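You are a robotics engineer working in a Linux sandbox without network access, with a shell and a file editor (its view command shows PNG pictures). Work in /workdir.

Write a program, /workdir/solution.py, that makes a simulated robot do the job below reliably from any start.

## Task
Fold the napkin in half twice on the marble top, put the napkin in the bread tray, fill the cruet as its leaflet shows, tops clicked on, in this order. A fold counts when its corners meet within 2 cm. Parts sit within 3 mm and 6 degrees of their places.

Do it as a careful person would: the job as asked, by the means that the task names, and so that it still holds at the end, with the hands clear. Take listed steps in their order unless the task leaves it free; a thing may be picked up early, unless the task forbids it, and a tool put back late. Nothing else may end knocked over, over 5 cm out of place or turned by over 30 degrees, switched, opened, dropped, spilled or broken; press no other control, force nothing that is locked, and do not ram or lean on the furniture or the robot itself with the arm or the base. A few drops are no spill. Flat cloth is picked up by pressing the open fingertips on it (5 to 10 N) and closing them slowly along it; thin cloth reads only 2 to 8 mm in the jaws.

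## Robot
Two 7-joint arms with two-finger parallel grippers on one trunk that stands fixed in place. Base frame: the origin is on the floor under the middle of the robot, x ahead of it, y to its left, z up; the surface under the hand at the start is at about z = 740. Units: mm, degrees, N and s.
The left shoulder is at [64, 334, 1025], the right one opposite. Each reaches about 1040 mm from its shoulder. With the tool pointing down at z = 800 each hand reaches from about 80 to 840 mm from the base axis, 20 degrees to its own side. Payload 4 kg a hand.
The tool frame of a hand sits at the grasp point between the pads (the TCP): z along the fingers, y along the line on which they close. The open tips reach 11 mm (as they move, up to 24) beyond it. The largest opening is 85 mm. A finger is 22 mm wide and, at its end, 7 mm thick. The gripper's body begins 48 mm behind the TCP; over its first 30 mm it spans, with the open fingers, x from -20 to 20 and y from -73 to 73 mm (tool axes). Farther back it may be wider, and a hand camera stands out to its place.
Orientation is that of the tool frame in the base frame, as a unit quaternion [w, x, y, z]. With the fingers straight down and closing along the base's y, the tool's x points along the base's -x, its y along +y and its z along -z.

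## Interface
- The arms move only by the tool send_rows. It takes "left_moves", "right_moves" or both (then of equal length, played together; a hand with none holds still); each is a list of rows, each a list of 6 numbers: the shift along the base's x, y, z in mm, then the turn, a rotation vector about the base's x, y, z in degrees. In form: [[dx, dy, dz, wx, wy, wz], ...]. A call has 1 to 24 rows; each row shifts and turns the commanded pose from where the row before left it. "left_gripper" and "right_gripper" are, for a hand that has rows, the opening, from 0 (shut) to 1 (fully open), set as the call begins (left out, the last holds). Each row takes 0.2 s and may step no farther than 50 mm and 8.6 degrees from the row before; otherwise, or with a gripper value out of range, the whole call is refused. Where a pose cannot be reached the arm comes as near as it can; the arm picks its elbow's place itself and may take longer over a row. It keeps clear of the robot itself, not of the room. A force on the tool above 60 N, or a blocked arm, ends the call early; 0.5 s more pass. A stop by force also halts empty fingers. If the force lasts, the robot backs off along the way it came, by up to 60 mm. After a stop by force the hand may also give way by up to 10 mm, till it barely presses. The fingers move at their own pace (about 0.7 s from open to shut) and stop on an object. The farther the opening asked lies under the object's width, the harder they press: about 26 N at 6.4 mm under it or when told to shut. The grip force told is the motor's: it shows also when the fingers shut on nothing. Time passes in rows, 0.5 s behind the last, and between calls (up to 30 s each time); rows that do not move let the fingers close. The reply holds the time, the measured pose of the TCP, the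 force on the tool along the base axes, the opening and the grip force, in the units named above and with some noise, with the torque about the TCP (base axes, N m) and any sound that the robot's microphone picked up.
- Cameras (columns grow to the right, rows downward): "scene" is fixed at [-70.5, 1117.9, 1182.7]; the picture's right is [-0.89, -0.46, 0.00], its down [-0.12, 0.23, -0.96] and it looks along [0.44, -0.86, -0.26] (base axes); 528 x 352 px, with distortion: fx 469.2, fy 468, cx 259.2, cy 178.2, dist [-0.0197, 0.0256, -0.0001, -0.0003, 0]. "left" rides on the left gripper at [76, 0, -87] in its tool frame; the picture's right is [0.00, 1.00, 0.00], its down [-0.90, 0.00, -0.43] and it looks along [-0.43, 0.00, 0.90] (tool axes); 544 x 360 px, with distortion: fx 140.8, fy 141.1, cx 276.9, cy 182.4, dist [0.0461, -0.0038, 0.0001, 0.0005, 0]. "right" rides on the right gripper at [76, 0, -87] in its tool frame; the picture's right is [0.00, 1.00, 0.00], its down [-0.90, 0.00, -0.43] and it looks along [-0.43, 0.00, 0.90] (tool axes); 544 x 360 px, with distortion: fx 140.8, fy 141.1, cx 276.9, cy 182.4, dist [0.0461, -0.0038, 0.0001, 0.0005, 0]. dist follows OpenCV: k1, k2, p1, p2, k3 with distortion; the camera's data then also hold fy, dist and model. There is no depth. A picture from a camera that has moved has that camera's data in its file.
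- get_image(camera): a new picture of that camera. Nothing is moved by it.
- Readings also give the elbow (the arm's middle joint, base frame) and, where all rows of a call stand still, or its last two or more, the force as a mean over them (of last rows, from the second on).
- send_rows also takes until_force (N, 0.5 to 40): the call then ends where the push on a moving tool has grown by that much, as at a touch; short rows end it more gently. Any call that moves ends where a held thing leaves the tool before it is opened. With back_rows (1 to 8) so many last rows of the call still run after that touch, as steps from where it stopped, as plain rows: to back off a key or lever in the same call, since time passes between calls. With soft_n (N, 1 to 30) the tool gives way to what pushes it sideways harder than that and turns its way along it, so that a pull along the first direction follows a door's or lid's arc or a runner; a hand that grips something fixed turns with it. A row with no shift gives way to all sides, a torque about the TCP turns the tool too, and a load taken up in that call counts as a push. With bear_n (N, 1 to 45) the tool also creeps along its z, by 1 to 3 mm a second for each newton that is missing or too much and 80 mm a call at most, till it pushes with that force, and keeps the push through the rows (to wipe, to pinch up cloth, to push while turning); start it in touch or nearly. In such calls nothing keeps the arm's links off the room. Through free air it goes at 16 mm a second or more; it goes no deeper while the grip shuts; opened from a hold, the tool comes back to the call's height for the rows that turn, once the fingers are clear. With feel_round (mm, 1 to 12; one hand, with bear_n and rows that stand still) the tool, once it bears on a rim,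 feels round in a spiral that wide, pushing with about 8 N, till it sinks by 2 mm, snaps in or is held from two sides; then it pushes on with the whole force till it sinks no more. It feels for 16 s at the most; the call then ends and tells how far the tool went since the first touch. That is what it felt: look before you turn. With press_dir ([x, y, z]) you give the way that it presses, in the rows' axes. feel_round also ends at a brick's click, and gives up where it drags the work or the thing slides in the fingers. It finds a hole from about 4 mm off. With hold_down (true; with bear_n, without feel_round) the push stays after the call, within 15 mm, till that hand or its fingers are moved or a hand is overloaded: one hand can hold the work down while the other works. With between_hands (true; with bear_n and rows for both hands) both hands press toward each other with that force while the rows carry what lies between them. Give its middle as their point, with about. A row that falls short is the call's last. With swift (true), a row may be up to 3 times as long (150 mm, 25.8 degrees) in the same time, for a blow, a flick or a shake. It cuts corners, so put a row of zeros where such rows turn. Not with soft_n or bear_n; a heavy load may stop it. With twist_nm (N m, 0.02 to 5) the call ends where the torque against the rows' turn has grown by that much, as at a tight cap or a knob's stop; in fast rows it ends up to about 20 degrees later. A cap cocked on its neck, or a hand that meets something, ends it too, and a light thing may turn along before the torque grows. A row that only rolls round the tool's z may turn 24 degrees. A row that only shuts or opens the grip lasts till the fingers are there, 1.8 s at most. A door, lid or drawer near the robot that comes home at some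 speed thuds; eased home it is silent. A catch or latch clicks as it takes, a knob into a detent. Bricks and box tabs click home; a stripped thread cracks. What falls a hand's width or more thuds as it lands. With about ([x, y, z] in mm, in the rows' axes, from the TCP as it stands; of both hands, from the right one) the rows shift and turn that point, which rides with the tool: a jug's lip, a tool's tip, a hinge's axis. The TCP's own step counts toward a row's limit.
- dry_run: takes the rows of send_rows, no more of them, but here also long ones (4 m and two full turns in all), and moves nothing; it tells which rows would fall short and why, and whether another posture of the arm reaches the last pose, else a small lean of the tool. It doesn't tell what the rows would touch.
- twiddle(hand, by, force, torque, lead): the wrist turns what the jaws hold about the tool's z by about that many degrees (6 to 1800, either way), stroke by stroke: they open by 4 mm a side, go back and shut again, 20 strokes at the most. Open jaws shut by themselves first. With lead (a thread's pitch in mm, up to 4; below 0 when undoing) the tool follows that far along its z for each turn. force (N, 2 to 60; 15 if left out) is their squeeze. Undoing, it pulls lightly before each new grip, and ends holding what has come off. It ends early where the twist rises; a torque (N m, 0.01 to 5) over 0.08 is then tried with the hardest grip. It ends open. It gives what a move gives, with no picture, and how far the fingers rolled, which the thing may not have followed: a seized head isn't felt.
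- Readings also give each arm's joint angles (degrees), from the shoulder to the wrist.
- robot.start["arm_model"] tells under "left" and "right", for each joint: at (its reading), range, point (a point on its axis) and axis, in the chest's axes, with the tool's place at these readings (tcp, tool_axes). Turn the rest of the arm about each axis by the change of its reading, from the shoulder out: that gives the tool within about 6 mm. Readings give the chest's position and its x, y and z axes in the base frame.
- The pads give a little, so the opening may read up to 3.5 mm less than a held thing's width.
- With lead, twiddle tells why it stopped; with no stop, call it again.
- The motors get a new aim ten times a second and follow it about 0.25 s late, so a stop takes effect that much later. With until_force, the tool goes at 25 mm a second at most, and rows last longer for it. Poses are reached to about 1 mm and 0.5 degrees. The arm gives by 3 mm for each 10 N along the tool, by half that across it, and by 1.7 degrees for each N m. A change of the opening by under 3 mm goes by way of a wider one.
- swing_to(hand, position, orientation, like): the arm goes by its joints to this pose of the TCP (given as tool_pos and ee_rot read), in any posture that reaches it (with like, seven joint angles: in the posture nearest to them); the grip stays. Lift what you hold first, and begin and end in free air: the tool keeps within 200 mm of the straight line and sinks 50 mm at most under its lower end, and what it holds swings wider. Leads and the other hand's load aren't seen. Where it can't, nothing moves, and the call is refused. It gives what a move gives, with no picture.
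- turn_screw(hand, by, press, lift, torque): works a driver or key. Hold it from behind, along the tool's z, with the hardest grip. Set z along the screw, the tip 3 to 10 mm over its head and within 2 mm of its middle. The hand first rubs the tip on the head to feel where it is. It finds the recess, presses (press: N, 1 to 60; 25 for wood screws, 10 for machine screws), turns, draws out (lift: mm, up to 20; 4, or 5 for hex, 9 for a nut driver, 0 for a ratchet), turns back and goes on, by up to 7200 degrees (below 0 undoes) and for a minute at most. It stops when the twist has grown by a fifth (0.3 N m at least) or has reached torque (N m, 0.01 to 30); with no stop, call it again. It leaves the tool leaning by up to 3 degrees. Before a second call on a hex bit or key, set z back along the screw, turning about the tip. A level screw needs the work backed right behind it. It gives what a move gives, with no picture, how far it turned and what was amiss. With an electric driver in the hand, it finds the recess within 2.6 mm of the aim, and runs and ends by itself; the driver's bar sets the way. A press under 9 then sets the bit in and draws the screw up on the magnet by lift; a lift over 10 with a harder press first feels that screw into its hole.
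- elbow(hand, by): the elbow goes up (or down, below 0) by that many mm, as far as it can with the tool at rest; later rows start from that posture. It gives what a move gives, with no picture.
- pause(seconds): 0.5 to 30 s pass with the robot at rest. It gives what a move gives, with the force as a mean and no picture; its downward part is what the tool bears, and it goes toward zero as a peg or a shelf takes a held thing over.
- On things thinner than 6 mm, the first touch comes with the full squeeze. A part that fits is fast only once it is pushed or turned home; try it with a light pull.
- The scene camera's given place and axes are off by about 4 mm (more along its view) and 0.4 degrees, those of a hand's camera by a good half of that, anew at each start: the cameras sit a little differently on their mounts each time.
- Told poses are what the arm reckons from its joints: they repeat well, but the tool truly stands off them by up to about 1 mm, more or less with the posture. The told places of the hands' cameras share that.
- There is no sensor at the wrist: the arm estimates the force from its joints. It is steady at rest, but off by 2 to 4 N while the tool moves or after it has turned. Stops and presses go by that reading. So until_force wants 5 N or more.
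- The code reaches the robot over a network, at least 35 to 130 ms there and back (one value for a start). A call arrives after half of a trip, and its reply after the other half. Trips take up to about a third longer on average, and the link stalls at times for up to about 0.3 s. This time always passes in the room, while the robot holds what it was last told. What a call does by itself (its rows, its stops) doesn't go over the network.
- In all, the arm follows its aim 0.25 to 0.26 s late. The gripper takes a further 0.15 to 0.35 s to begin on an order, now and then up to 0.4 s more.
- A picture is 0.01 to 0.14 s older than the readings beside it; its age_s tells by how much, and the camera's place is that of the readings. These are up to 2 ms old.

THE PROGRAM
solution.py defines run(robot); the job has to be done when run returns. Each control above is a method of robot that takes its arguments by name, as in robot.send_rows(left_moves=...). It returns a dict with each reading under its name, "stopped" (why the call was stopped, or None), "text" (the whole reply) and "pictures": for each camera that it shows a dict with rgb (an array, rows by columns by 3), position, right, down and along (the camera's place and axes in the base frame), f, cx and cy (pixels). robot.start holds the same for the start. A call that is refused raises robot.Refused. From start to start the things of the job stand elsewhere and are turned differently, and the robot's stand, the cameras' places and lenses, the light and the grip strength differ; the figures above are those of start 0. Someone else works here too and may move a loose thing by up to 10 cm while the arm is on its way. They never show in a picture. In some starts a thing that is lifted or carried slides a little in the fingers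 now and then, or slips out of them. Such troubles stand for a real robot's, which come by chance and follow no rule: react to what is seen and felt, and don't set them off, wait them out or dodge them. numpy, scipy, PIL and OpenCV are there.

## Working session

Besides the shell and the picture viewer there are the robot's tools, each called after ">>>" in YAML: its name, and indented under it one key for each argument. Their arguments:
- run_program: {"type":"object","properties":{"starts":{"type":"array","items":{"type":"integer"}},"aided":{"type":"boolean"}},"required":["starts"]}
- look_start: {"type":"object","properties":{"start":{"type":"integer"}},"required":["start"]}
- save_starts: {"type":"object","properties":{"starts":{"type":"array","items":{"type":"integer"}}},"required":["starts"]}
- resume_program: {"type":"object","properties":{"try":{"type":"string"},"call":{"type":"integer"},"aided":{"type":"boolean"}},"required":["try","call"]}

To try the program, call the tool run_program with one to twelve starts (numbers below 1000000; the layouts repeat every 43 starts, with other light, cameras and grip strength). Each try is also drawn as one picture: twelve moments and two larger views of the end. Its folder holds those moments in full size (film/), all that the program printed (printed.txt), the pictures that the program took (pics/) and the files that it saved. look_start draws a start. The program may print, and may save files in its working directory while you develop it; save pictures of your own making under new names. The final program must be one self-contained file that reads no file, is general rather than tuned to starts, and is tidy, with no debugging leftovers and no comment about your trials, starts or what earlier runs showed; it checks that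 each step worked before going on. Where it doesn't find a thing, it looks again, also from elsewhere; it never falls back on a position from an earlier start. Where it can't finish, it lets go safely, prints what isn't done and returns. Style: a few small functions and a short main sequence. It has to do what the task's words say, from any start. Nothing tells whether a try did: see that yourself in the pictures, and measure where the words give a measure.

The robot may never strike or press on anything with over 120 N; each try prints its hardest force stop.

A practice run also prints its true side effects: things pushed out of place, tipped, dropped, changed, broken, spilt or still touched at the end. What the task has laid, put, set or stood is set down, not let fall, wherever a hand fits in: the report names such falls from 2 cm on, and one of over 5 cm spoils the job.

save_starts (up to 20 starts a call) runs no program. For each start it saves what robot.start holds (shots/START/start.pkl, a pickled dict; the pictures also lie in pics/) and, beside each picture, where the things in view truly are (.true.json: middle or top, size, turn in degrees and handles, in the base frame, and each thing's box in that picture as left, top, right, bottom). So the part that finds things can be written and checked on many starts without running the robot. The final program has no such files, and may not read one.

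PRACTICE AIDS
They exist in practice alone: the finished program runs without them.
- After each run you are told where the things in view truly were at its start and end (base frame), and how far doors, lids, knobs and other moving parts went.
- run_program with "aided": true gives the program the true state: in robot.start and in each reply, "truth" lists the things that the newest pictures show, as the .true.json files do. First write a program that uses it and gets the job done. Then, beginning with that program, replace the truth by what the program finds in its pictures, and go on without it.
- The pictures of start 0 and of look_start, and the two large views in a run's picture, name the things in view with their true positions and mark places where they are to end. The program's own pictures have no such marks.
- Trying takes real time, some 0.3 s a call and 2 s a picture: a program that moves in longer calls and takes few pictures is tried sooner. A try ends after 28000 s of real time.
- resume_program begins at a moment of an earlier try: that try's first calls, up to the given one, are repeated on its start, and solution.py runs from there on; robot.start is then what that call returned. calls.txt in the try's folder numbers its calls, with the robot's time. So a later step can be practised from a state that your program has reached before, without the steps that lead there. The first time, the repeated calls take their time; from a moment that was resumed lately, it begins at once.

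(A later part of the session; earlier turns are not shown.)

View /workdir/v/a.png

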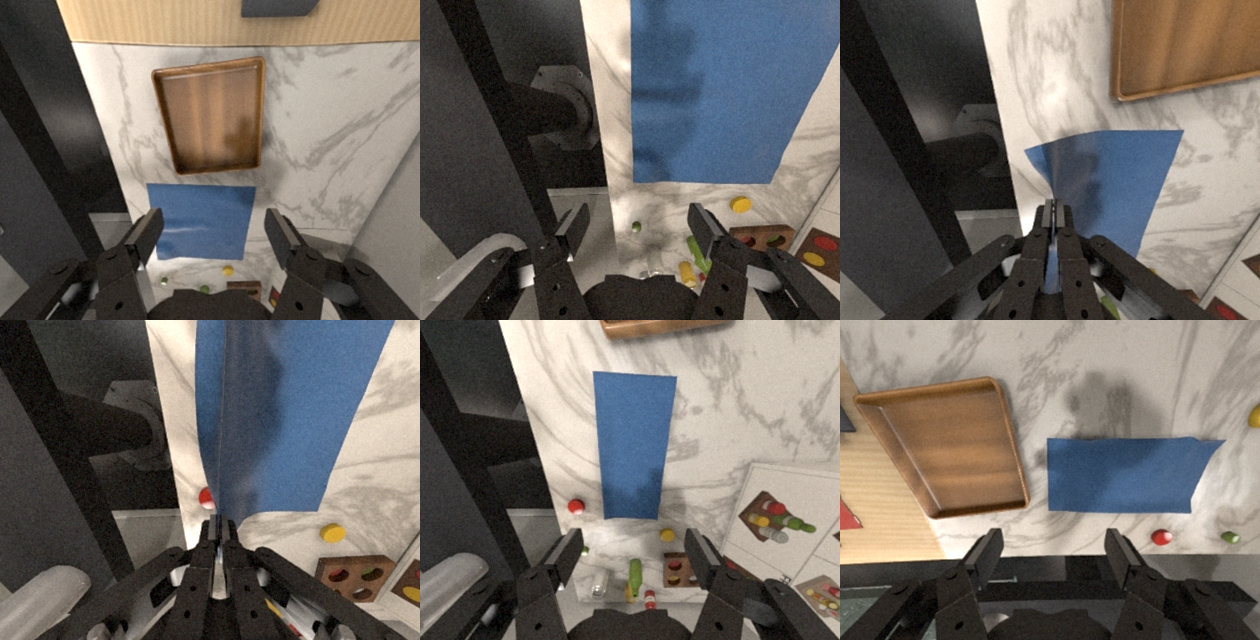

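```bash
cd /workdir && wc -l dev/*.py && cat dev/core.py
```

```text
    99 dev/base.py
    36 dev/cl.py
    35 dev/cl2.py
   152 dev/core.py
    95 dev/dbg.py
    16 dev/e1.py
    27 dev/e10.py
     7 dev/e11.py
    10 dev/e12.py
    23 dev/e2.py
    27 dev/e3.py
    52 dev/e4.py
    25 dev/e5.py
    19 dev/e6.py
    22 dev/e7.py
    22 dev/e8.py
    11 dev/e9.py
   641 dev/job.py
   468 dev/job1.py
   471 dev/job2.py
   530 dev/job3.py
   622 dev/job4.py
   248 dev/see.py
    23 dev/see0.py
   247 dev/see1.py
    60 dev/x1.py
    17 dev/x2.py
    22 dev/x3.py
    16 dev/x4.py
     8 dev/x5.py
    17 dev/x6.py
  4068 total
"""Fold the napkin twice, lay it in the bread tray, fill the cruet and click its tops on.

Lengths are in mm and angles in degrees, in the base frame. A pose is (x, y, z, yaw, lean):
the tool points down, is turned by yaw and leans about the line on which its fingers close.
"""
from collections import namedtuple
from functools import lru_cache

import cv2
import numpy as np
from scipy.optimize import least_squares
from scipy.spatial.transform import Rotation

TABLE, TRAVEL = 740.0, 935.0
UP = np.array([0.0, 0.0, 1.0])
BOTH = ("left", "right")
SHOULDER = {"left": np.array([64, 334, 1025]), "right": np.array([64, -334, 1025])}
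HOME = {"left": (450, 300, 1000, -90, 0), "right": (450, -300, 1000, -90, 0)}
HOME_JOINTS = {"left": [4, 14, 0, 99, 0, 67, -94], "right": [4, 14, 0, 99, 0, 67, 86]}
ARM_FOLDED, ARM_REACH, HAND_LENGTH = 242, 722, 309


class GiveUp(Exception):
    """A step can't be done."""


# ---------------------------------------------------------------- motion

def heading(angle):
    """The level unit vector at this angle from the x axis."""
    return np.array([np.cos(np.radians(angle)), np.sin(np.radians(angle))])


def bearing(vector):
    return np.degrees(np.arctan2(vector[1], vector[0]))


def distance(a, b):
    """The level distance between points."""
    return np.linalg.norm(np.asarray(a)[..., :2] - np.asarray(b)[..., :2], axis=-1)


def orientation(pose):
    return Rotation.from_euler("ZY", [pose[3], pose[4] + 180], degrees=True)


def tip_length(gap):
    """How far the fingertips reach beyond the TCP at this opening."""
    return 24 - 13 * (max(gap - 10, 0) / 75) ** 2


def spare_reach(hand, pose):
    """How far the wrist stays from the outer or the inner end of its reach."""
    span = np.linalg.norm(pose[:3] - orientation(pose).apply(HAND_LENGTH * UP) - SHOULDER[hand])
    return min(ARM_REACH - span, span - ARM_FOLDED)


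def within_reach(hand, pose):
    """The pose, drawn back along x as far as the arm needs."""
    pose = np.array(pose, float)
    while spare_reach(hand, pose) < 10 and pose[0] > 300:
        pose[0] -= 5
    return pose


class Rig:
    """The robot, with the pose that each hand was last told and its latest readings."""

    def __init__(self, robot):
        self.robot, self.state = robot, robot.start
        self.aim, self.turn = {}, {}
        self.camera_error = {hand: np.zeros(6) for hand in BOTH}
        self.snaps = 0

    def call(self, control, **arguments):
        self.state = getattr(self.robot, control)(**arguments)
        self.snaps += any(line.startswith("heard") and "snap" in line for line in self.state["text"].splitlines())
        return self.state

    def position(self, hand):
        return np.array(self.state[hand + "_tool_pos"], float)

    def rotation(self, hand):
        return Rotation.from_quat(np.roll(self.state[hand + "_ee_rot"], -1))

    def gap(self, hand):
        return self.state[hand + "_finger_gap"]

    def sync(self, hand):
        """Take the measured pose as the aim, its yaw counted as the wrist's range has it."""
        self.turn[hand] = self.rotation(hand)
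        axes = self.turn[hand].as_matrix()
        middle = bearing(self.position(hand) - SHOULDER[hand]) - 180
        yaw = (bearing(axes[:, 1]) - 90 - middle + 180) % 360 - 180 + middle
        self.aim[hand] = np.r_[self.position(hand), yaw, np.degrees(np.arcsin(axes[2, 0]))]

    def swing(self, hand, pose, joints):
        """Bring the arm to a pose by its joints, in the posture nearest to these."""
        self.call("swing_to", hand=hand, position=list(pose[:3]), like=list(joints),
                  orientation=np.roll(orientation(pose).as_quat(), 1).tolist())
        self.sync(hand)

    def unwind(self, hand):
        """Turn the shoulder back if it has crept round, as that takes the elbow to the wall. The tool stays."""
        joints = np.array(self.state[hand + "_joint angles"])
        if abs(joints[0]) > 55:
            joints[[0, 2, 4]] = bearing(self.aim[hand][:3] - SHOULDER[hand]), 0, 0
            self.swing(hand, self.aim[hand], joints)

    def follow(self, paths, gap=None, **options):
        """Take each hand through its poses, one a row. Returns why it stopped, or None."""
        for hand, poses in paths.items():
            rows = options[hand + "_moves"] = []
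            for pose in poses:
                turn = (orientation(pose) * self.turn[hand].inv()).as_rotvec(degrees=True)
                rows.append(np.r_[pose[:3] - self.aim[hand][:3], turn].tolist())
                self.aim[hand], self.turn[hand] = np.array(pose, float), orientation(pose)
            if gap is not None:
                options[hand + "_gripper"] = float(np.clip(gap / 85, 0, 1))
        stopped = self.call("send_rows", **options)["stopped"]
        for hand in paths:
            if stopped or "bear_n" in options or distance(self.position(hand), self.aim[hand]) > 6:
                self.sync(hand)
        return stopped

    def move(self, goals, step=40, rows=1, **options):
        """Take each hand straight to its goal; what a goal leaves out stays as it is."""
        for _ in range(5):
            ways = {hand: np.r_[goal, self.aim[hand][len(goal):]] - self.aim[hand] for hand, goal in goals.items()}
            count = max(rows, *(int(max(np.linalg.norm(way[:3]) / step, np.linalg.norm(way[3:]) / 7)) + 1
                                for way in ways.values()))
            share = np.arange(1, count + 1)[:24, None] / count
            stopped = self.follow({hand: self.aim[hand] + share * way for hand, way in ways.items()}, **options)
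            if stopped or count <= 24:
                break
        return stopped

    def go(self, hand, goal, **options):
        return self.move({hand: goal}, **options)

    def shift(self, hands, by=(0, 0), rise=0, **options):
        return self.move({hand: self.aim[hand][:3] + np.r_[by, rise] for hand in hands}, **options)

    def level(self, hands, z, **options):
        return self.move({hand: np.r_[self.aim[hand][:2], z] for hand in hands}, **options)

    def picture(self, hand):
        view = dict(self.robot.get_image(camera=hand)["pictures"][hand])
        view["axes"] = np.array([view["right"], view["down"], view["along"]], float)
        view["tool"], view["gap"] = (self.position(hand), self.rotation(hand)), self.gap(hand)
        return prepare(corrected(view, self.camera_error[hand]))
```

```bash
cd /workdir && cat dev/see.py
```

```text
# ---------------------------------------------------------------- pictures

def corrected(view, error):
    """The view with its camera shifted and turned by this error, given in the tool's axes."""
    shift, turn = view["tool"][1].apply(np.reshape(error, (2, 3)))
    return dict(view, position=view["position"] + shift,
                axes=Rotation.from_rotvec(turn, degrees=True).apply(view["axes"]))


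def project(view, points):
    """Where these points lie in the picture, in pixels."""
    x, y, z = np.moveaxis((points - view["position"]) @ view["axes"].T, -1, 0)
    x, y = x / np.maximum(z, 1), y / np.maximum(z, 1)
    k1, k2, p1, p2, k3 = view["dist"]
    r = np.minimum(x * x + y * y, 6)
    gain = 1 + r * (k1 + r * (k2 + r * k3))
    return np.stack([view["cx"] + view["f"] * (x * gain + 2 * p1 * x * y + p2 * (r + 2 * x * x)),
                     view["cy"] + view["fy"] * (y * gain + 2 * p2 * x * y + p1 * (r + 2 * y * y))], -1)


def hand_boxes(gap):
    """The hand as boxes in the tool frame, by their spans along x, y and z; the first five can hide things."""
    half, tip = gap / 2, tip_length(gap)
    boxes = [((-11, 11), (side * half, side * (half + 9)), (tip - 42, tip)) for side in (-1, 1)]
    boxes += [((-19, 19), (side * half, side * (half / 1.5 + 45)), (-90, tip - 40)) for side in (-1, 1)]
    return boxes + [((-20, 20), (-45, 45), (-90, -48)), ((-38, 38), (-38, 38), (-140, -85)),
                    ((-64, -36), (-29, 29), (-130, -80)), ((38, 98), (-16, 16), (-140, -80)),
                    ((-45, 75), (-45, 45), (-175, -140)), ((-45, 45), (-45, 45), (-360, -175))]


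def box_points(box, step):
    sides = [np.linspace(a, b, int(abs(b - a) / step) + 2) for a, b in box]
    return np.stack(np.meshgrid(*sides), -1).reshape(-1, 3)


def prepare(view):
    """Add a mask of what the hand leaves free, and tones: log brightness, redness and blueness, white being zero."""
    free = np.pad(np.ones(np.array(view["rgb"].shape[:2]) - 4, "f4"), 2)
    position, rotation = view["tool"]
    for box in hand_boxes(view["gap"])[:5]:
        outline = project(view, position + rotation.apply(box_points(box, 30)))
        cv2.fillConvexPoly(free, cv2.convexHull(outline.astype("i4")), 0)
    log = np.log(view["rgb"].astype("f4") + 6)
    tone = np.dstack([log.mean(-1), log[..., 0] - log[..., 1], log[..., 2] - log[..., 1]])
    white = (tone[..., 0] >= np.percentile(tone[..., 0], 60)) & (np.abs(tone[..., 1:]).max(-1) < 0.35)
    return dict(view, tone=tone - np.median(tone[white], axis=0), free=cv2.erode(free, np.ones((3, 3))))


def grid(centre, reach, z, step):
    """A level grid of points, indexed [x, y]."""
    sides = [c + step * np.arange(-int(r / step), int(r / step) + 1) for c, r in zip(centre, np.broadcast_to(reach, 2))]
    return np.stack(np.meshgrid(*sides, [z], indexing="ij"), -1)[:, :, 0]


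def overlay(views, points, feature, *arguments):
    """A feature of the tones on a level grid, averaged over the views; near views count most."""
    layers, weights = [], []
    for view in views:
        pixels = project(view, points).astype("f4")
        layers.append(feature(cv2.remap(view["tone"], pixels, None, cv2.INTER_CUBIC), *arguments))
        far = np.linalg.norm(points - view["position"], axis=-1) / 260
        weights.append(cv2.remap(view["free"], pixels, None, cv2.INTER_NEAREST) / (1 + far ** 6))
    return sum(layer * weight for layer, weight in zip(layers, weights)) / (sum(weights) + 1e-3)


def slope(layer, step):
    along_x, along_y = np.gradient(cv2.GaussianBlur(layer, (0, 0), 0.5 / step), step, axis=(0, 1))
    return along_x + 1j * along_y


def edges(tone, step):
    """The direction across each edge as a doubled angle; faint edges count less."""
    slopes = slope(tone * np.float32([1, 0.6, 0.6]), step)
    return (slopes ** 2).sum(-1) / ((abs(slopes) ** 2).sum(-1) + 0.06 ** 2)


def brightening(tone, step):
    """The direction in which the red channel gets brighter."""
    slopes = slope(tone @ np.float32([1, 2 / 3, -1 / 3]), step)
    return slopes / np.hypot(abs(slopes), 0.06)


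def likeness(tone, hue):
    """How well the tones match a hue, from 0 to 1."""
    colour = tone[..., 1] + 1j * tone[..., 2]
    vivid = np.clip(abs(colour) / 0.12 - 0.8, 0, 1)
    if hue is GREY:
        return 1 - vivid
    return vivid * np.exp(-(np.angle(colour * np.exp(-1j * np.radians(hue)), deg=True) / 18) ** 4)


def correlate(layer, kernel):
    """The mean agreement of a layer with a kernel laid on each of its cells."""
    kernel = kernel / abs(kernel).sum()
    return sum(cv2.filter2D(part(layer).astype("f4"), -1, part(kernel).astype("f4"), borderType=cv2.BORDER_CONSTANT)
               for part in (np.real, np.imag))


def cells(reach, step):
    """The cells of a kernel, as complex numbers."""
    return grid((0, 0), reach, 0, step) @ [1, 1j, 0]


def ring(at, radius, blur, winding):
    return np.exp(-((abs(at) - radius) / blur) ** 2 + 1j * winding * np.angle(at))


def best_cell(points, scores):
    return points[np.unravel_index(np.argmax(scores), scores.shape)][:2], float(scores.max())


def calibrate(views, sightings, known=None):
    """A camera's error: the one with which landmarks sighted in these views agree, or lie at their known places."""
    def misses(error):
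        spots = []
        for view, points in zip(views, sightings):
            true = corrected(view, error)
            rays = (points - view["position"]) @ view["axes"].T @ true["axes"]
            spots.append(true["position"][:2] + rays[:, :2] * (points[:, 2:] - true["position"][2]) / rays[:, 2:])
        spots = np.ma.masked_invalid(spots)
        apart = (spots - spots.mean(0)) / 0.3 if known is None else spots - known
        return np.r_[apart.filled(0).ravel(), error / [2.5, 2.5, 4, 0.25, 0.25, 0.25]]
    return least_squares(misses, np.zeros(6), loss="soft_l1", f_scale=2).x


# ---------------------------------------------------------------- finding things

RED, BROWN, ORANGE, YELLOW, GREEN, GREY = -8, -35, -50, -77, -107, None
WALL_TO_EDGE, LEAFLET_FOOT = 957, 460
STAND_SIDE, STAND_TOP, WELL_FLOOR, TRAY_SIDE, TRAY_TOP = 132, 762, 746, 198, 775

# Height and radius are those of the ring that shows a part from above. Grip is the height of the fingertips on it,
# seat that of its foot over the floor of its well.
Part = namedtuple("Part", "name hue well width height radius grip seat")
VESSELS = [Part("cheese pot", YELLOW, 0, 40, 54, 14, 20, 0), Part("chilli pot", RED, 1, 40, 54, 14, 20, 0),
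           Part("salt shaker", GREY, 2, 40, 70, 14, 30, 0), Part("oil bottle", GREEN, 3, 40, 102, 5.2, 40, 0)]
TOPS = [Part("cheese pot lid", YELLOW, 0, 41, 13, 20, 1.5, 46), Part("chilli pot lid", RED, 1, 41, 13, 20, 1.5, 46),
        Part("shaker top", GREY, 2, 41, 15.3, 19, 1.5, 62), Part("bottle cap", GREEN, 3, 24, 16, 11.7, 1.5, 90)]
WELL = Part("well", BROWN, None, 42, 14.7, 21, None, 0)
WELLS = np.array([-33 - 33j, -33 + 33j, 33 - 33j, 33 + 33j])  # about the stand's middle, as on the leaflet
SURE = 0.22


def find_marble(view):
    """The x of the marble's front edge, and the y of the wall, reckoned from its left edge, where the wood begins."""
    points = grid((350, 150), (250, 250), TABLE, 2.5)
    brightness = overlay([view], points, lambda tone: tone[..., 0])
    front = points[2 + np.argmax(np.median(brightness[4:] - brightness[:-4], axis=1)), 0, 0]
    points = grid((front + 280, 400), (260, 140), TABLE, 2.5)
    warmth = overlay([view], points, lambda tone: tone[..., 1] - tone[..., 2])
    return front, points[0, 2 + np.argmax(np.median(warmth[:, 4:] - warmth[:, :-4], axis=0)), 1] - WALL_TO_EDGE


def find_square(views, centre, reach, z, side, hue, wells=()):
    """The middle, score and turn (under 90 degrees) of a coloured square with round wells."""
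    points = grid(centre, np.add(reach, side * 0.7), z, 2)
    lines, colour, found = overlay(views, points, edges, 2), overlay(views, points, likeness, hue), []
    for turn in range(0, 90, 2):
        spin = complex(*heading(turn))
        at = cells(side * 0.75, 2) / spin
        out = np.maximum(abs(at.real), abs(at.imag)) - side / 2
        outline, face = np.exp(-(out / 2.5) ** 2) * np.sign(abs(at.real) - abs(at.imag)) + 0j, out < 0
        for well in wells:
            outline += ring(at - well, WELL.radius, 2.5, 2)
            face &= abs(at - well) > WELL.radius
        scores = np.maximum(correlate(lines, outline * spin ** 2), 0) * correlate(colour, 1.0 * face)
        found.append((*best_cell(points, scores), turn))
    return max(found, key=lambda square: square[1])


def find_wells(views, centre, reach):
    """The middles of the stand's wells at their floors, told apart by their colours, or None."""
    middle, score, turn = find_square(views, centre, reach, STAND_TOP, STAND_SIDE, BROWN, WELLS)
    ways = [WELLS * complex(*heading(turn + quarter)) + complex(*middle) for quarter in range(0, 360, 90)]
    ways = [np.c_[wells.real, wells.imag, [WELL_FLOOR] * 4] for wells in ways]

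    def agreement(wells):
        return sum(overlay(views, grid(well, 8, WELL_FLOOR, 2), likeness, vessel.hue).mean()
                   for vessel, well in zip(VESSELS, wells))
    return max(ways, key=agreement) if score > SURE / 2 else None


def match(views, part, foot, reach, step):
    """A grid round a foot point, and how well the part's top shows over each of its cells."""
    points = grid(foot, np.add(reach, 30), foot[2] + part.height, step)
    at, blur = cells(28, step), 0.8 + step / 2
    kernel = ring(at, part.radius, blur, 2)
    if part in TOPS and len(views) == 1:  # on the camera's side the outline is that of the foot
        to_camera = views[0]["position"] - foot
        aside, sunk = complex(*to_camera[:2]), part.height / to_camera[2]
        below = ring(at - aside * sunk, part.width / 2 * (1 - sunk), blur, 2)
        kernel = kernel + below * ((at * aside.conjugate()).real > 0)
    scores = correlate(overlay(views, points, edges, step), kernel)
    if part in VESSELS:  # from the shade inside the mouth it gets brighter on the lip, and darker beyond
        kernel = ring(at, part.radius, blur, 1) - 0.6 * (part.radius > 10) * ring(at, part.radius + 3.4, blur, 1)
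        scores = 0.35 * scores + 0.65 * correlate(overlay(views, points, brightening, step), kernel)
    if part is not WELL:
        colour = correlate(overlay(views, points, likeness, part.hue), 1.0 * (abs(at) < max(part.radius, 9)))
        scores *= np.clip(1.5 * colour, 0, 1)
    inner = (slice(int(30 / step), -int(30 / step)),) * 2
    return points[inner], scores[inner]


def rim(part, foot):
    """Points round the foot of a part."""
    return np.c_[heading(np.arange(0, 360, 30)).T * (part.width / 2 - 2), np.zeros(12)] + foot


def blot_out(view, part, foot):
    """The view without a part that is known, so that it isn't taken for another."""
    outline = project(view, np.r_[rim(part, foot), rim(part, foot + part.height * UP)])
    return dict(view, free=cv2.fillConvexPoly(view["free"].copy(), cv2.convexHull(outline.astype("i4")), 0))


def pinpoint(view, part, foot, reach=8):
    """The exact foot point of a part that stands about here, or None."""
    points, scores = match([view], part, foot, reach, 0.4)
    weights = np.maximum(scores - 0.93 * scores.max(), 0)
    return np.r_[np.average(points[..., :2], (0, 1), weights), foot[2]] if scores.max() > SURE else None


def find_cloth(views, z=TABLE + 2):
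    """The level cells that the napkin covers."""
    points = grid((580, 110), (380, 420), z, 1.5)
    blue = overlay(views, points, lambda tone: tone[..., 2] - tone[..., 1]) > 0.42
    _, labels, sizes, _ = cv2.connectedComponentsWithStats(cv2.morphologyEx(
        blue.astype("u1"), cv2.MORPH_OPEN, np.ones((3, 3))))
    areas = np.r_[1000, sizes[1:, cv2.CC_STAT_AREA]]
    return points[(labels == np.argmax(areas)) & (labels > 0)][:, :2]


def corner(cloth, angle):
    """Where the edges that face this way and a quarter turn further meet."""
    if not len(cloth):
        raise GiveUp("the napkin is not in sight")
    sides = np.array([heading(angle), heading(angle + 90)])
    near = distance(cloth, cloth[np.argmax(cloth @ sides.sum(0))]) < 45
    return (cloth[near] @ sides.T).max(0) @ sides


def outline(cloth, angle=0):
    """The napkin's corners (far left, near left, near right, far right) and its turn, which is near this angle."""
    turn = cv2.minAreaRect(cloth.astype("f4"))[2]
    turn = angle + (turn - angle + 45) % 90 - 45
    corners = np.array([corner(cloth, turn + quarter) for quarter in range(0, 360, 90)])
    ahead, left = [1, -1, -1, 1] @ corners, [1, 1, -1, -1] @ corners
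    return corners, bearing(ahead + [left[1], -left[0]])
```

```bash
cd /workdir && cat dev/job.py
```

```text
# ---------------------------------------------------------------- the scene

@lru_cache
def hand_points(gap):
    return np.vstack([box_points(box, 12 if box[2][0] > -150 else 30) for box in hand_boxes(gap)])


class Scene:
    """Where things were last seen; a part is known by the middle of its foot."""

    def __init__(self, rig):
        self.front, self.wall = find_marble(rig.picture("left"))
        self.wells = find_wells([rig.picture("right")], (self.front + 320, self.wall + 200), (120, 130))
        self.napkin, self.napkin_turn = np.tile((self.front + 280, self.wall + 560), (4, 1)), 0
        self.loose, self.seated = {}, {}

    def open_ground(self, spot):
        """The nearest place where the right hand can turn any way."""
        return np.array([np.clip(spot[0], self.front + 165, 580), max(spot[1], self.wall + 135), TRAVEL])

    def in_stand(self, points):
        """How far points lie outside the stand's outline."""
        sides = (self.wells[[2, 1], :2] - self.wells[0, :2]) / 66
        return abs((points[..., :2] - self.wells[:, :2].mean(0)) @ sides.T).max(-1) - STAND_SIDE / 2

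    def room(self, pose, gap, spared=(), load=np.zeros((0, 3))):
        """The least distance from the right hand and its load to what they must not touch, or to the end of reach."""
        points = pose[:3] + orientation(pose).apply(hand_points(gap))
        x, y, z = points.T
        sill = np.max([y - self.wall - 50, x - self.front - 60, 997 - z, z - 1050], axis=0)
        leaflet = 0.8 * (self.front + LEAFLET_FOOT - x) + 0.58 * (z - TABLE)
        stand = np.maximum(self.in_stand(points), z - STAND_TOP) + 9
        gaps = [y - self.wall - 3, sill, leaflet, stand, [spare_reach("right", pose)]]
        points = np.r_[points, load]
        z = points[:, 2]
        for part, foot in [*self.loose.items(), *self.seated.items()]:
            if part not in spared:
                radius = np.where(z > foot[2] + 85, 12, part.width / 2)
                gaps.append(np.maximum(distance(points, foot) - radius, z - foot[2] - part.height))
        return min(np.min(gap) for gap in gaps)


def travel(rig, scene, goal, **options):
    """Take the right hand over everything to a pose, by way of open ground if the straight way is tight."""
    stops = [np.r_[rig.aim["right"][:2], max(TRAVEL, rig.aim["right"][2]), rig.aim["right"][3:]], np.array(goal, float)]
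    if any(scene.room(pose, 60) < 3 for pose in np.linspace(*stops, 25)[1:-1]):
        stops[1:1] = [np.r_[scene.open_ground(pose), pose[3:]] for pose in stops]
    for pose in stops:
        if not np.allclose(pose, rig.aim["right"], atol=1.5) and rig.go("right", pose, **options):
            return False
        rig.unwind("right")
    return True


def look_round(rig, scene, aside=0):
    """Views of the right of the marble, where the cruet's parts are."""
    views = []
    for x, y in ((60, 120), (200, 120), (340, 120), (340, 290), (200, 290), (60, 290)):
        pose = within_reach("right", (scene.front + x - aside, scene.wall + y + aside, 900, -180, 0))
        rig.go("right", pose) if views else travel(rig, scene, pose, gap=85)
        views.append(rig.picture("right"))
        rig.unwind("right")
    return views


def take_stock(scene, views):
    """Find the stand, and the parts that aren't in it."""
    wells = find_wells(views, (scene.front + 280, scene.wall + 230), (170, 200))
    if wells is not None and (not scene.seated or distance(wells, scene.wells).max() > 3):
        scene.seated = {part: foot + (wells - scene.wells)[part.well] for part, foot in scene.seated.items()}
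        scene.wells = wells
    scene.loose = {}
    for part in [*scene.seated, *(part for part in VESSELS + TOPS if part not in scene.seated)]:
        if part not in scene.seated:
            points, scores = match(views, part, np.array([scene.front + 230, scene.wall + 295, TABLE]), (220, 275), 1.5)
            for other, foot in scene.loose.items():
                scores[distance(points, foot) < (part.width + other.width) / 2 - 3] = 0
            spot, score = best_cell(points, scores * (scene.in_stand(points) > 8))
            if score < SURE:
                continue
            scene.loose[part] = np.r_[spot, TABLE]
        views = [blot_out(view, part, {**scene.loose, **scene.seated}[part]) for view in views]


def survey(rig, scene, aside=0):
    take_stock(scene, look_round(rig, scene, aside))


def sightings(view, landmarks):
    """Where the rings on these parts seem to be; not a number for those that aren't seen."""
    feet = [pinpoint(view, part, foot, 16) for part, foot in landmarks]
    return np.array([np.full(3, np.nan) if foot is None else foot + part.height * UP
                     for foot, (part, _) in zip(feet, landmarks)])


def calibrate_right(rig, scene):
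    """Sight the wells and then the parts from several sides, to learn how the right camera sits on its mount."""
    if scene.wells is None:
        rig.go("right", (scene.front + 200, scene.wall + 220, 980, -180, 0))
        scene.wells = find_wells([rig.picture("right")], (scene.front + 280, scene.wall + 230), (130, 160))
    if scene.wells is None:
        raise GiveUp("the cruet stand is not in sight")
    x, y, _ = scene.wells.mean(0)
    x, y, views = min(x, 700), max(y, scene.wall + 135), []
    for pose in ((x, y, 890, -90, 0), (x, y, 890, -270, 0), (x - 90, y, 890, -180, 0), (x, y, 930, -180, 0)):
        rig.go("right", within_reach("right", pose))
        views.append(rig.picture("right"))
    views += look_round(rig, scene)
    for _ in range(2):
        landmarks = [*((WELL, well) for well in scene.wells), *scene.loose.items()]
        rig.camera_error["right"] = calibrate(views, [sightings(view, landmarks) for view in views])
        take_stock(scene, [corrected(view, rig.camera_error["right"]) for view in views[4:]])


# ---------------------------------------------------------------- handling the cruet's parts

OPENING = 16
SEARCH = [0.58 * count ** 0.5 * heading(137.5 * count) for count in range(2, 30)]  # an even spiral


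def grip_pose(part, foot, yaw, lean):
    """The pose in which the hand holds a part that stands upright on this foot point."""
    tilt = np.radians(lean)
    pad = foot + UP * (part.grip + 8 * np.cos(tilt) + 11 * abs(np.sin(tilt)))
    return np.r_[pad - orientation((0, 0, 0, yaw, lean)).apply(UP * (tip_length(part.width) - 8)), yaw, lean]


def look_pose(part, foot, yaw, lean):
    """The pose for a close look, with the fingertips just over the part."""
    return grip_pose(part, foot + (part.height - part.grip + 12) * UP, yaw, lean)


def way_up(scene, pose):
    """The two poses by which the hand leaves this one: straight up, and then on to the height of travel.

    A leaning hand is drawn back on the way, for the camera to see past it, or to miss the window sill.
    """
    by_sill = pose[4] < 0 and pose[0] < scene.front + 160
    knee, back = (830, 3 * pose[4]) if by_sill else (860, 2.2 * max(pose[4], 0))
    return np.r_[pose[:2], max(pose[2], knee), pose[3:]], np.r_[pose[:2] + back * heading(pose[3]), TRAVEL, pose[3:]]


def best_yaw(scene, part, foot, lean, spared):
    """The room round the hand, and the yaw that gives it, for holding a part at this foot point."""
    middle, gap, choices = bearing(foot - SHOULDER["right"]) - 180, part.width + OPENING, []
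    for yaw in range(int(middle) - 135, -44, 5):
        pose = grip_pose(part, foot, yaw, lean)
        way = [pose, look_pose(part, foot, yaw, lean), *np.linspace(*way_up(scene, pose), 5)]
        room = min(scene.room(step, gap, spared, rim(part, foot + step[:3] - pose[:3])) for step in way)
        choices.append((min(room, 20) - abs(yaw + 150) / 80, room, yaw))
    return max(choices)[1:]


def plan(scene, part, goal, spared):
    """The least lean, and the yaws at both ends, with which a part can be taken to its goal."""
    choices = []
    for lean in (0, -8, 8, -15, 15, -22, 22, -28, 28):
        (room, yaw), (goal_room, goal_yaw) = (best_yaw(scene, part, foot, lean, spared)
                                              for foot in (scene.loose[part], goal))
        choices.append((min(room, goal_room), lean, yaw, goal_yaw))
        if choices[-1][0] > 5:
            break
    return max(choices)[1:]


def descend(rig, scene, pose):
    """Bring the right hand over a pose and down to it. False if it is stopped on the way."""
    knee = way_up(scene, pose)[0]
    knee[2] = max(pose[2], min(rig.aim["right"][2], knee[2]))
    if rig.go("right", knee, step=25):
        return False
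    return not rig.level(["right"], pose[2], step=5, until_force=12) or rig.position("right")[2] < pose[2] + 3


def withdraw(rig, scene):
    """Lift the right hand out from among the parts."""
    knee, top = way_up(scene, rig.aim["right"])
    if not rig.go("right", knee, step=20):
        rig.go("right", top, step=25)


def holds(rig, part):
    return abs(rig.gap("right") - part.width) < 5


def pick(rig, scene, part, foot, yaw, lean):
    """Close in on a part, looking twice, and lift it. Returns its foot point in the tool frame, or None."""
    travel(rig, scene, way_up(scene, grip_pose(part, foot, yaw, lean))[1], gap=part.width + OPENING)
    for pose_for in (look_pose, grip_pose):
        foot = pinpoint(rig.picture("right"), part, foot)
        if foot is None or not descend(rig, scene, pose_for(part, foot, yaw, lean)):
            return None
    held = rig.rotation("right").inv().apply(foot - rig.position("right")) * [1, 0, 1]
    rig.shift(["right"], rows=4, gap=0)
    if not holds(rig, part):
        return None
    withdraw(rig, scene)
    return held


def carry(rig, scene, part, foot, yaw, lean):
    """Take the hand, with a part, high over a foot point. False if it is stopped."""
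    return travel(rig, scene, way_up(scene, grip_pose(part, foot, yaw, lean))[1])


def offset(rig, point, spot):
    """From a spot to a point that rides with the right tool."""
    return rig.position("right") + rig.rotation("right").apply(point) - spot


def lower(rig, scene, point, spot, force):
    """Lower a point that rides with the tool straight onto a spot, till it pushes. False if it is stopped far above."""
    pose = rig.aim["right"]
    if not descend(rig, scene, np.r_[spot + 28 * UP - orientation(pose).apply(point), pose[3:]]):
        return False
    rig.shift(["right"], np.clip(-offset(rig, point, spot)[:2], -6, 6), rows=2)
    rig.shift(["right"], rise=-32 - 0.6 * force, step=2.3, until_force=force)
    return True


def let_go(rig, scene, part):
    rig.shift(["right"], rows=3, gap=part.width + OPENING)
    if rig.aim["right"][2] < TRAVEL - 5:
        withdraw(rig, scene)


def set_down(rig, scene, part, held, foot, yaw, lean):
    """Stand a held part on the marble."""
    carry(rig, scene, part, foot, yaw, lean)
    if rig.gap("right") > 5:
        lower(rig, scene, held, foot, 9)
    let_go(rig, scene, part)


def sight(rig, scene, part):
    """The foot point where a held part belongs in the stand, as seen now, or None."""
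    spot = pinpoint(rig.picture("right"), WELL if part in VESSELS else VESSELS[part.well], scene.wells[part.well])
    return None if spot is None else spot + part.seat * UP


def insert(rig, scene, part, held, foot):
    """Set a held part on its seat, tapping round for the way in. True if it has gone in."""
    if not lower(rig, scene, held, foot, 6):
        return False
    centre = rig.aim["right"][:2].copy()
    for aside in SEARCH:
        if offset(rig, held, foot)[2] < (5 if part in TOPS else 9):
            return True
        rig.shift(["right"], rise=4)
        rig.go("right", centre + aside)
        rig.shift(["right"], rise=-22, step=2.3, until_force=6)
    return False


def click(rig, scene, part, foot, snaps):
    """Push a top home and let it go; till it snaps, press it with the shut fingertips. True if it has snapped."""
    for force in (15, 25):
        if rig.snaps == snaps:
            rig.shift(["right"], rise=-3 - 0.4 * force, step=1.5, until_force=force)
    let_go(rig, scene, part)
    tips = np.array([-11 * np.sign(round(rig.aim["right"][4] / 8)), 0, tip_length(0)])
    for force in (28, 38):
        if rig.snaps == snaps:
            rig.shift(["right"], rows=3, gap=0)
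            lower(rig, scene, tips, foot + part.height * UP, force)
            rig.shift(["right"], rise=20, rows=2)
    return rig.snaps > snaps


def fit(rig, scene, part):
    """One try at putting a vessel in its well, or a top on its vessel. If it fails, the part is put back."""
    origin, seat = scene.loose[part], scene.wells[part.well] + part.seat * UP
    lean, yaw, seat_yaw = plan(scene, part, seat, (part, VESSELS[part.well]))
    held = pick(rig, scene, part, origin, yaw, lean)
    arrived = held is not None and holds(rig, part) and carry(rig, scene, part, seat, seat_yaw, lean)
    foot, snaps = sight(rig, scene, part) if arrived and holds(rig, part) else None, rig.snaps
    if foot is not None and insert(rig, scene, part, held, foot):
        if part in VESSELS:
            let_go(rig, scene, part)
        if part in VESSELS or click(rig, scene, part, foot, snaps):
            scene.seated[part] = foot
            del scene.loose[part]
            return True
        held = pick(rig, scene, part, foot + 2 * UP, seat_yaw, lean)
    if held is None:
        let_go(rig, scene, part)
    else:
        set_down(rig, scene, part, held, origin, yaw, lean)
    return False


def fill_cruet(rig, scene):
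    survey(rig, scene)
    for part in VESSELS + TOPS:
        for attempt in range(6):
            if part in scene.loose and fit(rig, scene, part):
                break
            survey(rig, scene, 12 * attempt)
        else:
            raise GiveUp("the " + part.name + " is not in its place")
    travel(rig, scene, HOME["right"])


def park(rig, scene, part):
    """Stand a part on free ground, away from the napkin."""
    points = grid((scene.front + 230, scene.wall + 220), (170, 130), TABLE, 10)
    free = np.min([scene.in_stand(points) + 20, clearance(scene, points) + 45,
                   *(distance(points, foot) for foot in scene.loose.values())], axis=0)
    goal = np.r_[best_cell(points, np.minimum(free, 100) - distance(points, scene.loose[part]) / 20)[0], TABLE]
    lean, yaw, goal_yaw = plan(scene, part, goal, [part])
    held = pick(rig, scene, part, scene.loose[part], yaw, lean)
    if held is None:
        let_go(rig, scene, part)
    elif holds(rig, part):
        set_down(rig, scene, part, held, goal, goal_yaw, lean)
    else:
        set_down(rig, scene, part, held, scene.loose[part], yaw, lean)


# ---------------------------------------------------------------- the napkin

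# A fold pinches an edge with these hands, each that far in from its side, and carries it to the opposite edge.
Fold = namedtuple("Fold", "turn hands gap inset press short aside release sweep_gap sweep_height")
FOLDS = (Fold(0, {"left": 58, "right": 58}, 38, 14, 739.1, 26, 0, 771, 20, 747),
         Fold(-90, {"left": 70}, 42, 17, 737.1, 34, 4, 775, 22, 751))
INWARD = {"left": -1, "right": 1}
TRAY_WALL = 83  # from the tray's middle to the TCP, with a finger against the inside of its wall
INTO_TRAY = ((-100, 830), (0, 810), (56, 800), (76, 773))  # along its diagonal, and height


def overview(rig, scene, hand):
    """Look down on the whole napkin."""
    spot, seen = scene.napkin.mean(0), None
    for attempt in range(5):
        rig.go(hand, within_reach(hand, (spot[0], spot[1] - 25, 985, -90, 0)), gap=85)
        view = rig.picture(hand)
        cloth = find_cloth([view])
        if not len(cloth):
            spot = (scene.front + 150 + 70 * attempt, scene.wall + 560)
            continue
        seen, (scene.napkin, scene.napkin_turn) = view, outline(cloth, scene.napkin_turn)
        if distance(scene.napkin.mean(0), spot) < 25:
            break
        spot = scene.napkin.mean(0)
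    if seen is None:
        raise GiveUp("the napkin is not in sight")
    return seen


def calibrate_left(rig, scene):
    """Compare the napkin's corners as both cameras see them, to learn how the left one sits."""
    known, view = scene.napkin, overview(rig, scene, "left")
    if distance(known, scene.napkin).max() < 20:
        rig.camera_error["left"] = calibrate([view], [np.c_[scene.napkin, [TABLE + 2] * 4]], known)
        scene.napkin = known


def needed_pull(scene):
    """How far the napkin must be drawn in during the first fold, for both arms to reach its far right corner."""
    ahead, left = heading(scene.napkin_turn), heading(scene.napkin_turn + 90)
    for pull in range(0, 120, 10):
        spot = scene.napkin[3] - (55 + pull) * ahead + 55 * left
        if min(spare_reach("right", np.r_[spot + 16 * ahead, 800, 0, 0]),
               spare_reach("left", np.r_[spot - 70 * ahead, 800, 0, 0])) > 5:
            break
    return pull


def clearance(scene, feet):
    """How far vessels on these feet stand from where the napkin and the hands will be during the folds."""
    ahead, left = ((feet[..., :2] - scene.napkin[2]) @ heading(scene.napkin_turn + side) for side in (0, 90))
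    pull = needed_pull(scene)
    return -np.maximum(np.minimum(ahead + max(70, pull + 20), left + 26), np.minimum(ahead + pull - 90, left + 85))


def clear_napkin(rig, scene):
    """Move away the vessels that stand on the napkin or where the hands will be."""
    for attempt in range(6):
        in_way = [part for part in VESSELS if part in scene.loose and clearance(scene, scene.loose[part]) < 0]
        if not in_way:
            return
        park(rig, scene, in_way[0])
        survey(rig, scene, 10 * attempt)
        travel(rig, scene, HOME["right"])
        overview(rig, scene, "right")
    raise GiveUp("the napkin is not clear")


def hover(rig, scene, poses_for):
    """Bring hands over the napkin till they are where its corners, as seen from there, want them."""
    for _ in range(3):
        poses = poses_for(scene.napkin)
        rig.move({hand: within_reach(hand, pose) for hand, pose in poses.items()})
        before, cloth = scene.napkin, find_cloth([rig.picture(hand) for hand in poses])
        scene.napkin = np.array([corner(cloth, scene.napkin_turn + quarter) for quarter in range(0, 360, 90)])
        if distance(before, scene.napkin).min() < 12:
            break
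    return poses_for(scene.napkin)


def have_cloth(rig, hands):
    return all(rig.gap(hand) > 0.9 for hand in hands)


def pinch(rig, poses, gap, press, still=False):
    """Press the open fingertips on the cloth, shut them along it and lift a little. True if each hand has it.

    With still, the hand moves along as it shuts, so that the finger on the cloth's side stays where it is.
    """
    rig.move({hand: np.r_[pose[:2], 870, pose[3:]] for hand, pose in poses.items()}, gap=gap)
    rig.level(poses, 768 + tip_length(gap))
    if rig.level(poses, 747 + tip_length(gap), step=5, until_force=12):
        return False
    for opening, rows in zip(np.linspace(gap, 0, 4), (3, 2, 2, 3)):
        rig.move({hand: np.r_[pose[:2] + still * (gap - opening) / 2 * heading(pose[3] + 90), press + tip_length(opening)]
                  for hand, pose in poses.items()}, rows=rows, gap=opening)
    rig.shift(poses, rows=2)
    apart = 6 * (len(poses) - 1)
    rig.move({hand: rig.aim[hand][:3] + np.r_[apart * INWARD[hand] * heading(pose[3]), 20]
              for hand, pose in poses.items()}, rows=3)
    return have_cloth(rig, poses)


def release(rig, hands, gap):
    rig.shift(hands, rows=3, gap=gap)
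    rig.level(hands, TRAVEL)


def fold(rig, scene, way, pull):
    """One try at folding the napkin in half. If a hand loses it, it is laid back."""
    turn = scene.napkin_turn + way.turn
    along, left = heading(turn), heading(turn + 90)
    insets = dict(way.hands)

    def pinches(corners):
        near = dict(zip(BOTH, np.roll(corners, -way.turn // 90, axis=0)[1:3]))
        return {hand: np.r_[near[hand] + way.inset * along + INWARD[hand] * inset * left, TRAVEL, turn - 90, 0]
                for hand, inset in insets.items()}

    for _ in range(4):
        poses = hover(rig, scene, pinches)
        if pinch(rig, poses, way.gap, way.press, len(insets) == 1):
            break
        if rig.state["stopped"] and "right" in insets:
            insets["right"] += 22
        release(rig, insets, way.gap)
    else:
        raise GiveUp("the napkin can't be pinched")
    rig.shift(insets, rise=110, step=15)
    if pull and have_cloth(rig, insets):
        rig.shift(insets, -pull * along, step=12)
    if not have_cloth(rig, insets):
        lay_down(rig, {hand: rig.aim[hand][:2] - 80 * along for hand in insets}, way.release)
        return release(rig, insets, way.gap)
    cloth = find_cloth([rig.picture(hand) for hand in insets])
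    cloth = cloth[(cloth - rig.aim["left"][:2]) @ along > 90]
    far = {"left": corner(cloth, turn), "right": corner(cloth, turn - 90)}
    goals = {hand: far[hand] + (INWARD[hand] * inset + way.aside) * left - way.short * along
             for hand, inset in insets.items()}
    if len(goals) == 2:
        spread = ((goals["left"] - goals["right"]) @ left - distance(*(rig.aim[hand] for hand in BOTH))) / 2
        goals = {hand: goal + INWARD[hand] * spread * left for hand, goal in goals.items()}
    lay_down(rig, goals, way.release)
    sweep(rig, insets, 42 * along, way.sweep_gap, way.sweep_height)
    rig.level(insets, 900)


def lay_down(rig, goals, z):
    share = np.arange(1, 17)[:, None] / 16
    forward, down = np.sin(share * np.pi / 2), (1 - np.cos(share * np.pi)) / 2
    rig.follow({hand: rig.aim[hand] + forward * np.r_[goal - rig.aim[hand][:2], 0, 0, 0]
                + down * np.r_[0, 0, z - rig.aim[hand][2], 0, 0] for hand, goal in goals.items()})


def sweep(rig, hands, way, gap, height):
    """Let go, and stroke the cloth's edge flat with the fingertips."""
    rig.shift(hands, rows=3, gap=gap)
    rig.level(hands, height + tip_length(gap), rows=2)
    rig.shift(hands, way, rows=8)
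    rig.shift(hands, rise=30, rows=3)


def edge_lengths(scene):
    """The lengths of the napkin's left, near, right and far edge."""
    return distance(scene.napkin, np.roll(scene.napkin, -1, axis=0))


def fold_napkin(rig, scene):
    for way in FOLDS:
        before = edge_lengths(scene)
        halved = before / np.roll([2, 1, 2, 1], way.turn // 90)
        for _ in range(3):
            fold(rig, scene, way, 0 if way.turn else needed_pull(scene))
            rig.go("right", HOME["right"])
            overview(rig, scene, "left")
            if abs(edge_lengths(scene) - before).max() > 35:
                break
        if abs(edge_lengths(scene) - halved).max() > 28:
            raise GiveUp("the napkin's corners don't meet")


def find_tray(rig, scene):
    """Look for the tray, and again from straight above it."""
    spot, reach = (scene.front + 260, 290), (200, 130)
    for attempt in range(4):
        rig.go("left", within_reach("left", (spot[0], spot[1] - 70, 1000, -90, 0)), gap=85)
        found, score, turn = find_square([rig.picture("left")], spot, reach, TRAY_TOP, TRAY_SIDE, ORANGE)
        if score > SURE and distance(found, spot) < 25:
            return found, turn
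        spot = found if score > SURE else (scene.front + 160 + 100 * attempt, 290)
    raise GiveUp("the bread tray is not in sight")


def tray_gap(scene, middle, turn):
    """The least distance of the tray from the napkin's left edge."""
    wall = middle + TRAY_SIDE / 2 * np.array([heading(turn + side) + share * heading(turn + side + 90)
                                              for side in range(0, 360, 90) for share in np.linspace(-1, 1, 21)])
    beside = wall[abs((wall - scene.napkin.mean(0)) @ heading(scene.napkin_turn)) < 160]
    return np.min((beside - scene.napkin[0]) @ heading(scene.napkin_turn + 90), initial=100)


def tug(rig, scene):
    """Draw the napkin a little to the right, by the far end of its right edge."""
    ahead, left = heading(scene.napkin_turn), heading(scene.napkin_turn + 90)
    pose = within_reach("right", np.r_[scene.napkin[3] - 45 * ahead + 14 * left, TRAVEL, scene.napkin_turn - 180, 0])
    rig.go("right", pose)
    if pinch(rig, {"right": pose}, 38, 739.1):
        rig.shift(["right"], -20 * left, step=3)
    release(rig, ["right"], 20)
    rig.go("right", HOME["right"])


def make_room(rig, scene):
    """Slide the tray a little aside if no finger fits between it and the napkin; if that clings, tug it free."""
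    for attempt in range(3):
        middle, turn = find_tray(rig, scene)
        gap = tray_gap(scene, middle, turn)
        if gap > (12 if attempt else 30):
            return
        way = scene.napkin_turn + 90 + (turn - scene.napkin_turn + 45) % 90 - 45
        slide = 0 if attempt else min((35 - gap) / (heading(way) @ heading(scene.napkin_turn + 90)), 35)
        rig.go("left", np.r_[middle + 45 * heading(way), 860, way - 180, 0], gap=50)
        if not rig.level(["left"], 757 + tip_length(50), step=10, until_force=15):
            rig.shift(["left"], (TRAY_WALL - 45 + slide) * heading(way), step=4)
            if attempt:
                tug(rig, scene)
            rig.shift(["left"], -10 * heading(way), rise=10)
        rig.level(["left"], TRAVEL)
        overview(rig, scene, "left")
    raise GiveUp("the napkin is caught on the tray")


def tow(rig, spot, z):
    """Draw the hanging napkin to a spot, the left hand turning with the way in which the cloth trails."""
    pose, poses = rig.aim["left"], []
    way = np.r_[spot, z] - pose[:3]
    count = min(int(np.linalg.norm(way) / 11) + 1, 24)
    for _ in range(count):
        turn = np.clip(np.degrees(way[:2] @ heading(pose[3]) / count / 100), -7, 7)
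        pose = pose + np.r_[way / count, turn, 2 * (spare_reach("left", pose) < 15 and pose[4] < 25)]
        poses.append(pose)
    rig.follow({"left": poses})


def draw_into_tray(rig, scene):
    """Draw the napkin by its closed corner over the rim, along a diagonal of the tray. Returns where the tray was."""
    middle, turn = find_tray(rig, scene)

    def pinches(corners):
        return {"left": np.r_[corners[1] - 11 * heading(scene.napkin_turn + 135), TRAVEL, scene.napkin_turn - 135, 0]}

    if not pinch(rig, hover(rig, scene, pinches), 46, 736, True):
        release(rig, ["left"], 46)
        return middle
    rig.shift(["left"], rise=80, step=15)
    diagonal = (turn + 45) % 90 + 90 * (middle[0] < scene.napkin[:, 0].mean() + 30 and middle[0] < 620)
    diagonal += 90 * (diagonal < 20) - 90 * (diagonal > 165)
    way = heading(diagonal)
    if diagonal < 90:
        tow(rig, middle - 240 * way, 860)
    tow(rig, middle - 150 * way, 850)
    swerve = np.clip((rig.aim["left"][3] + 270 - diagonal) / 4, 0, 10)  # as the cloth cuts the corner
    for along, z in INTO_TRAY:
        tow(rig, middle + along * way + swerve * heading(diagonal + 90), z)
    rig.shift(["left"], rows=3, gap=30)
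    rig.shift(["left"], rise=60, rows=3)
    scene.napkin = scene.napkin - scene.napkin.mean(0) + middle
    return middle


def put_in_tray(rig, scene):
    for _ in range(4):
        spot = draw_into_tray(rig, scene)
        middle, _, turn = find_square([overview(rig, scene, "left")], spot, 110, TRAY_TOP, TRAY_SIDE, ORANGE)
        if abs((scene.napkin - middle) @ heading(np.array([turn, turn + 90]))).max() < TRAY_SIDE / 2 + 25:
            return rig.go("left", HOME["left"])
        if distance(scene.napkin.mean(0), middle) < TRAY_SIDE / 2:
            break
    raise GiveUp("the napkin is not in the tray")


# ---------------------------------------------------------------- the job

def get_ready(rig):
    """Find everything, learn how the cameras sit and make room round the napkin."""
    for hand in BOTH:
        rig.swing(hand, HOME[hand], HOME_JOINTS[hand])
    scene = Scene(rig)
    calibrate_right(rig, scene)
    travel(rig, scene, HOME["right"])
    overview(rig, scene, "right")
    clear_napkin(rig, scene)
    rig.go("right", HOME["right"])
    calibrate_left(rig, scene)
    make_room(rig, scene)
    clear_napkin(rig, scene)
    rig.go("left", (rig.aim["left"][0], scene.napkin[1, 1]))
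    return scene


def let_all_go(rig):
    """Set down what the hands hold, and lift them clear."""
    for hand in BOTH:
        rig.sync(hand)
        if rig.state[hand + "_grasp_force"] > 5:
            rig.level([hand], TABLE + tip_length(0) + 5, step=5, until_force=8)
            rig.shift([hand], rows=3, gap=rig.gap(hand) + OPENING)
        rig.level([hand], max(TRAVEL, rig.aim[hand][2]))


def run(robot):
    rig = Rig(robot)
    steps = {fold_napkin: "folding the napkin", put_in_tray: "putting it in the tray", fill_cruet: "filling the cruet"}
    try:
        scene = get_ready(rig)
        for step in list(steps):
            step(rig, scene)
            del steps[step]
    except (GiveUp, robot.Refused) as reason:
        print(f"Not done: {', '.join(steps.values())} ({reason})")
        let_all_go(rig)
```

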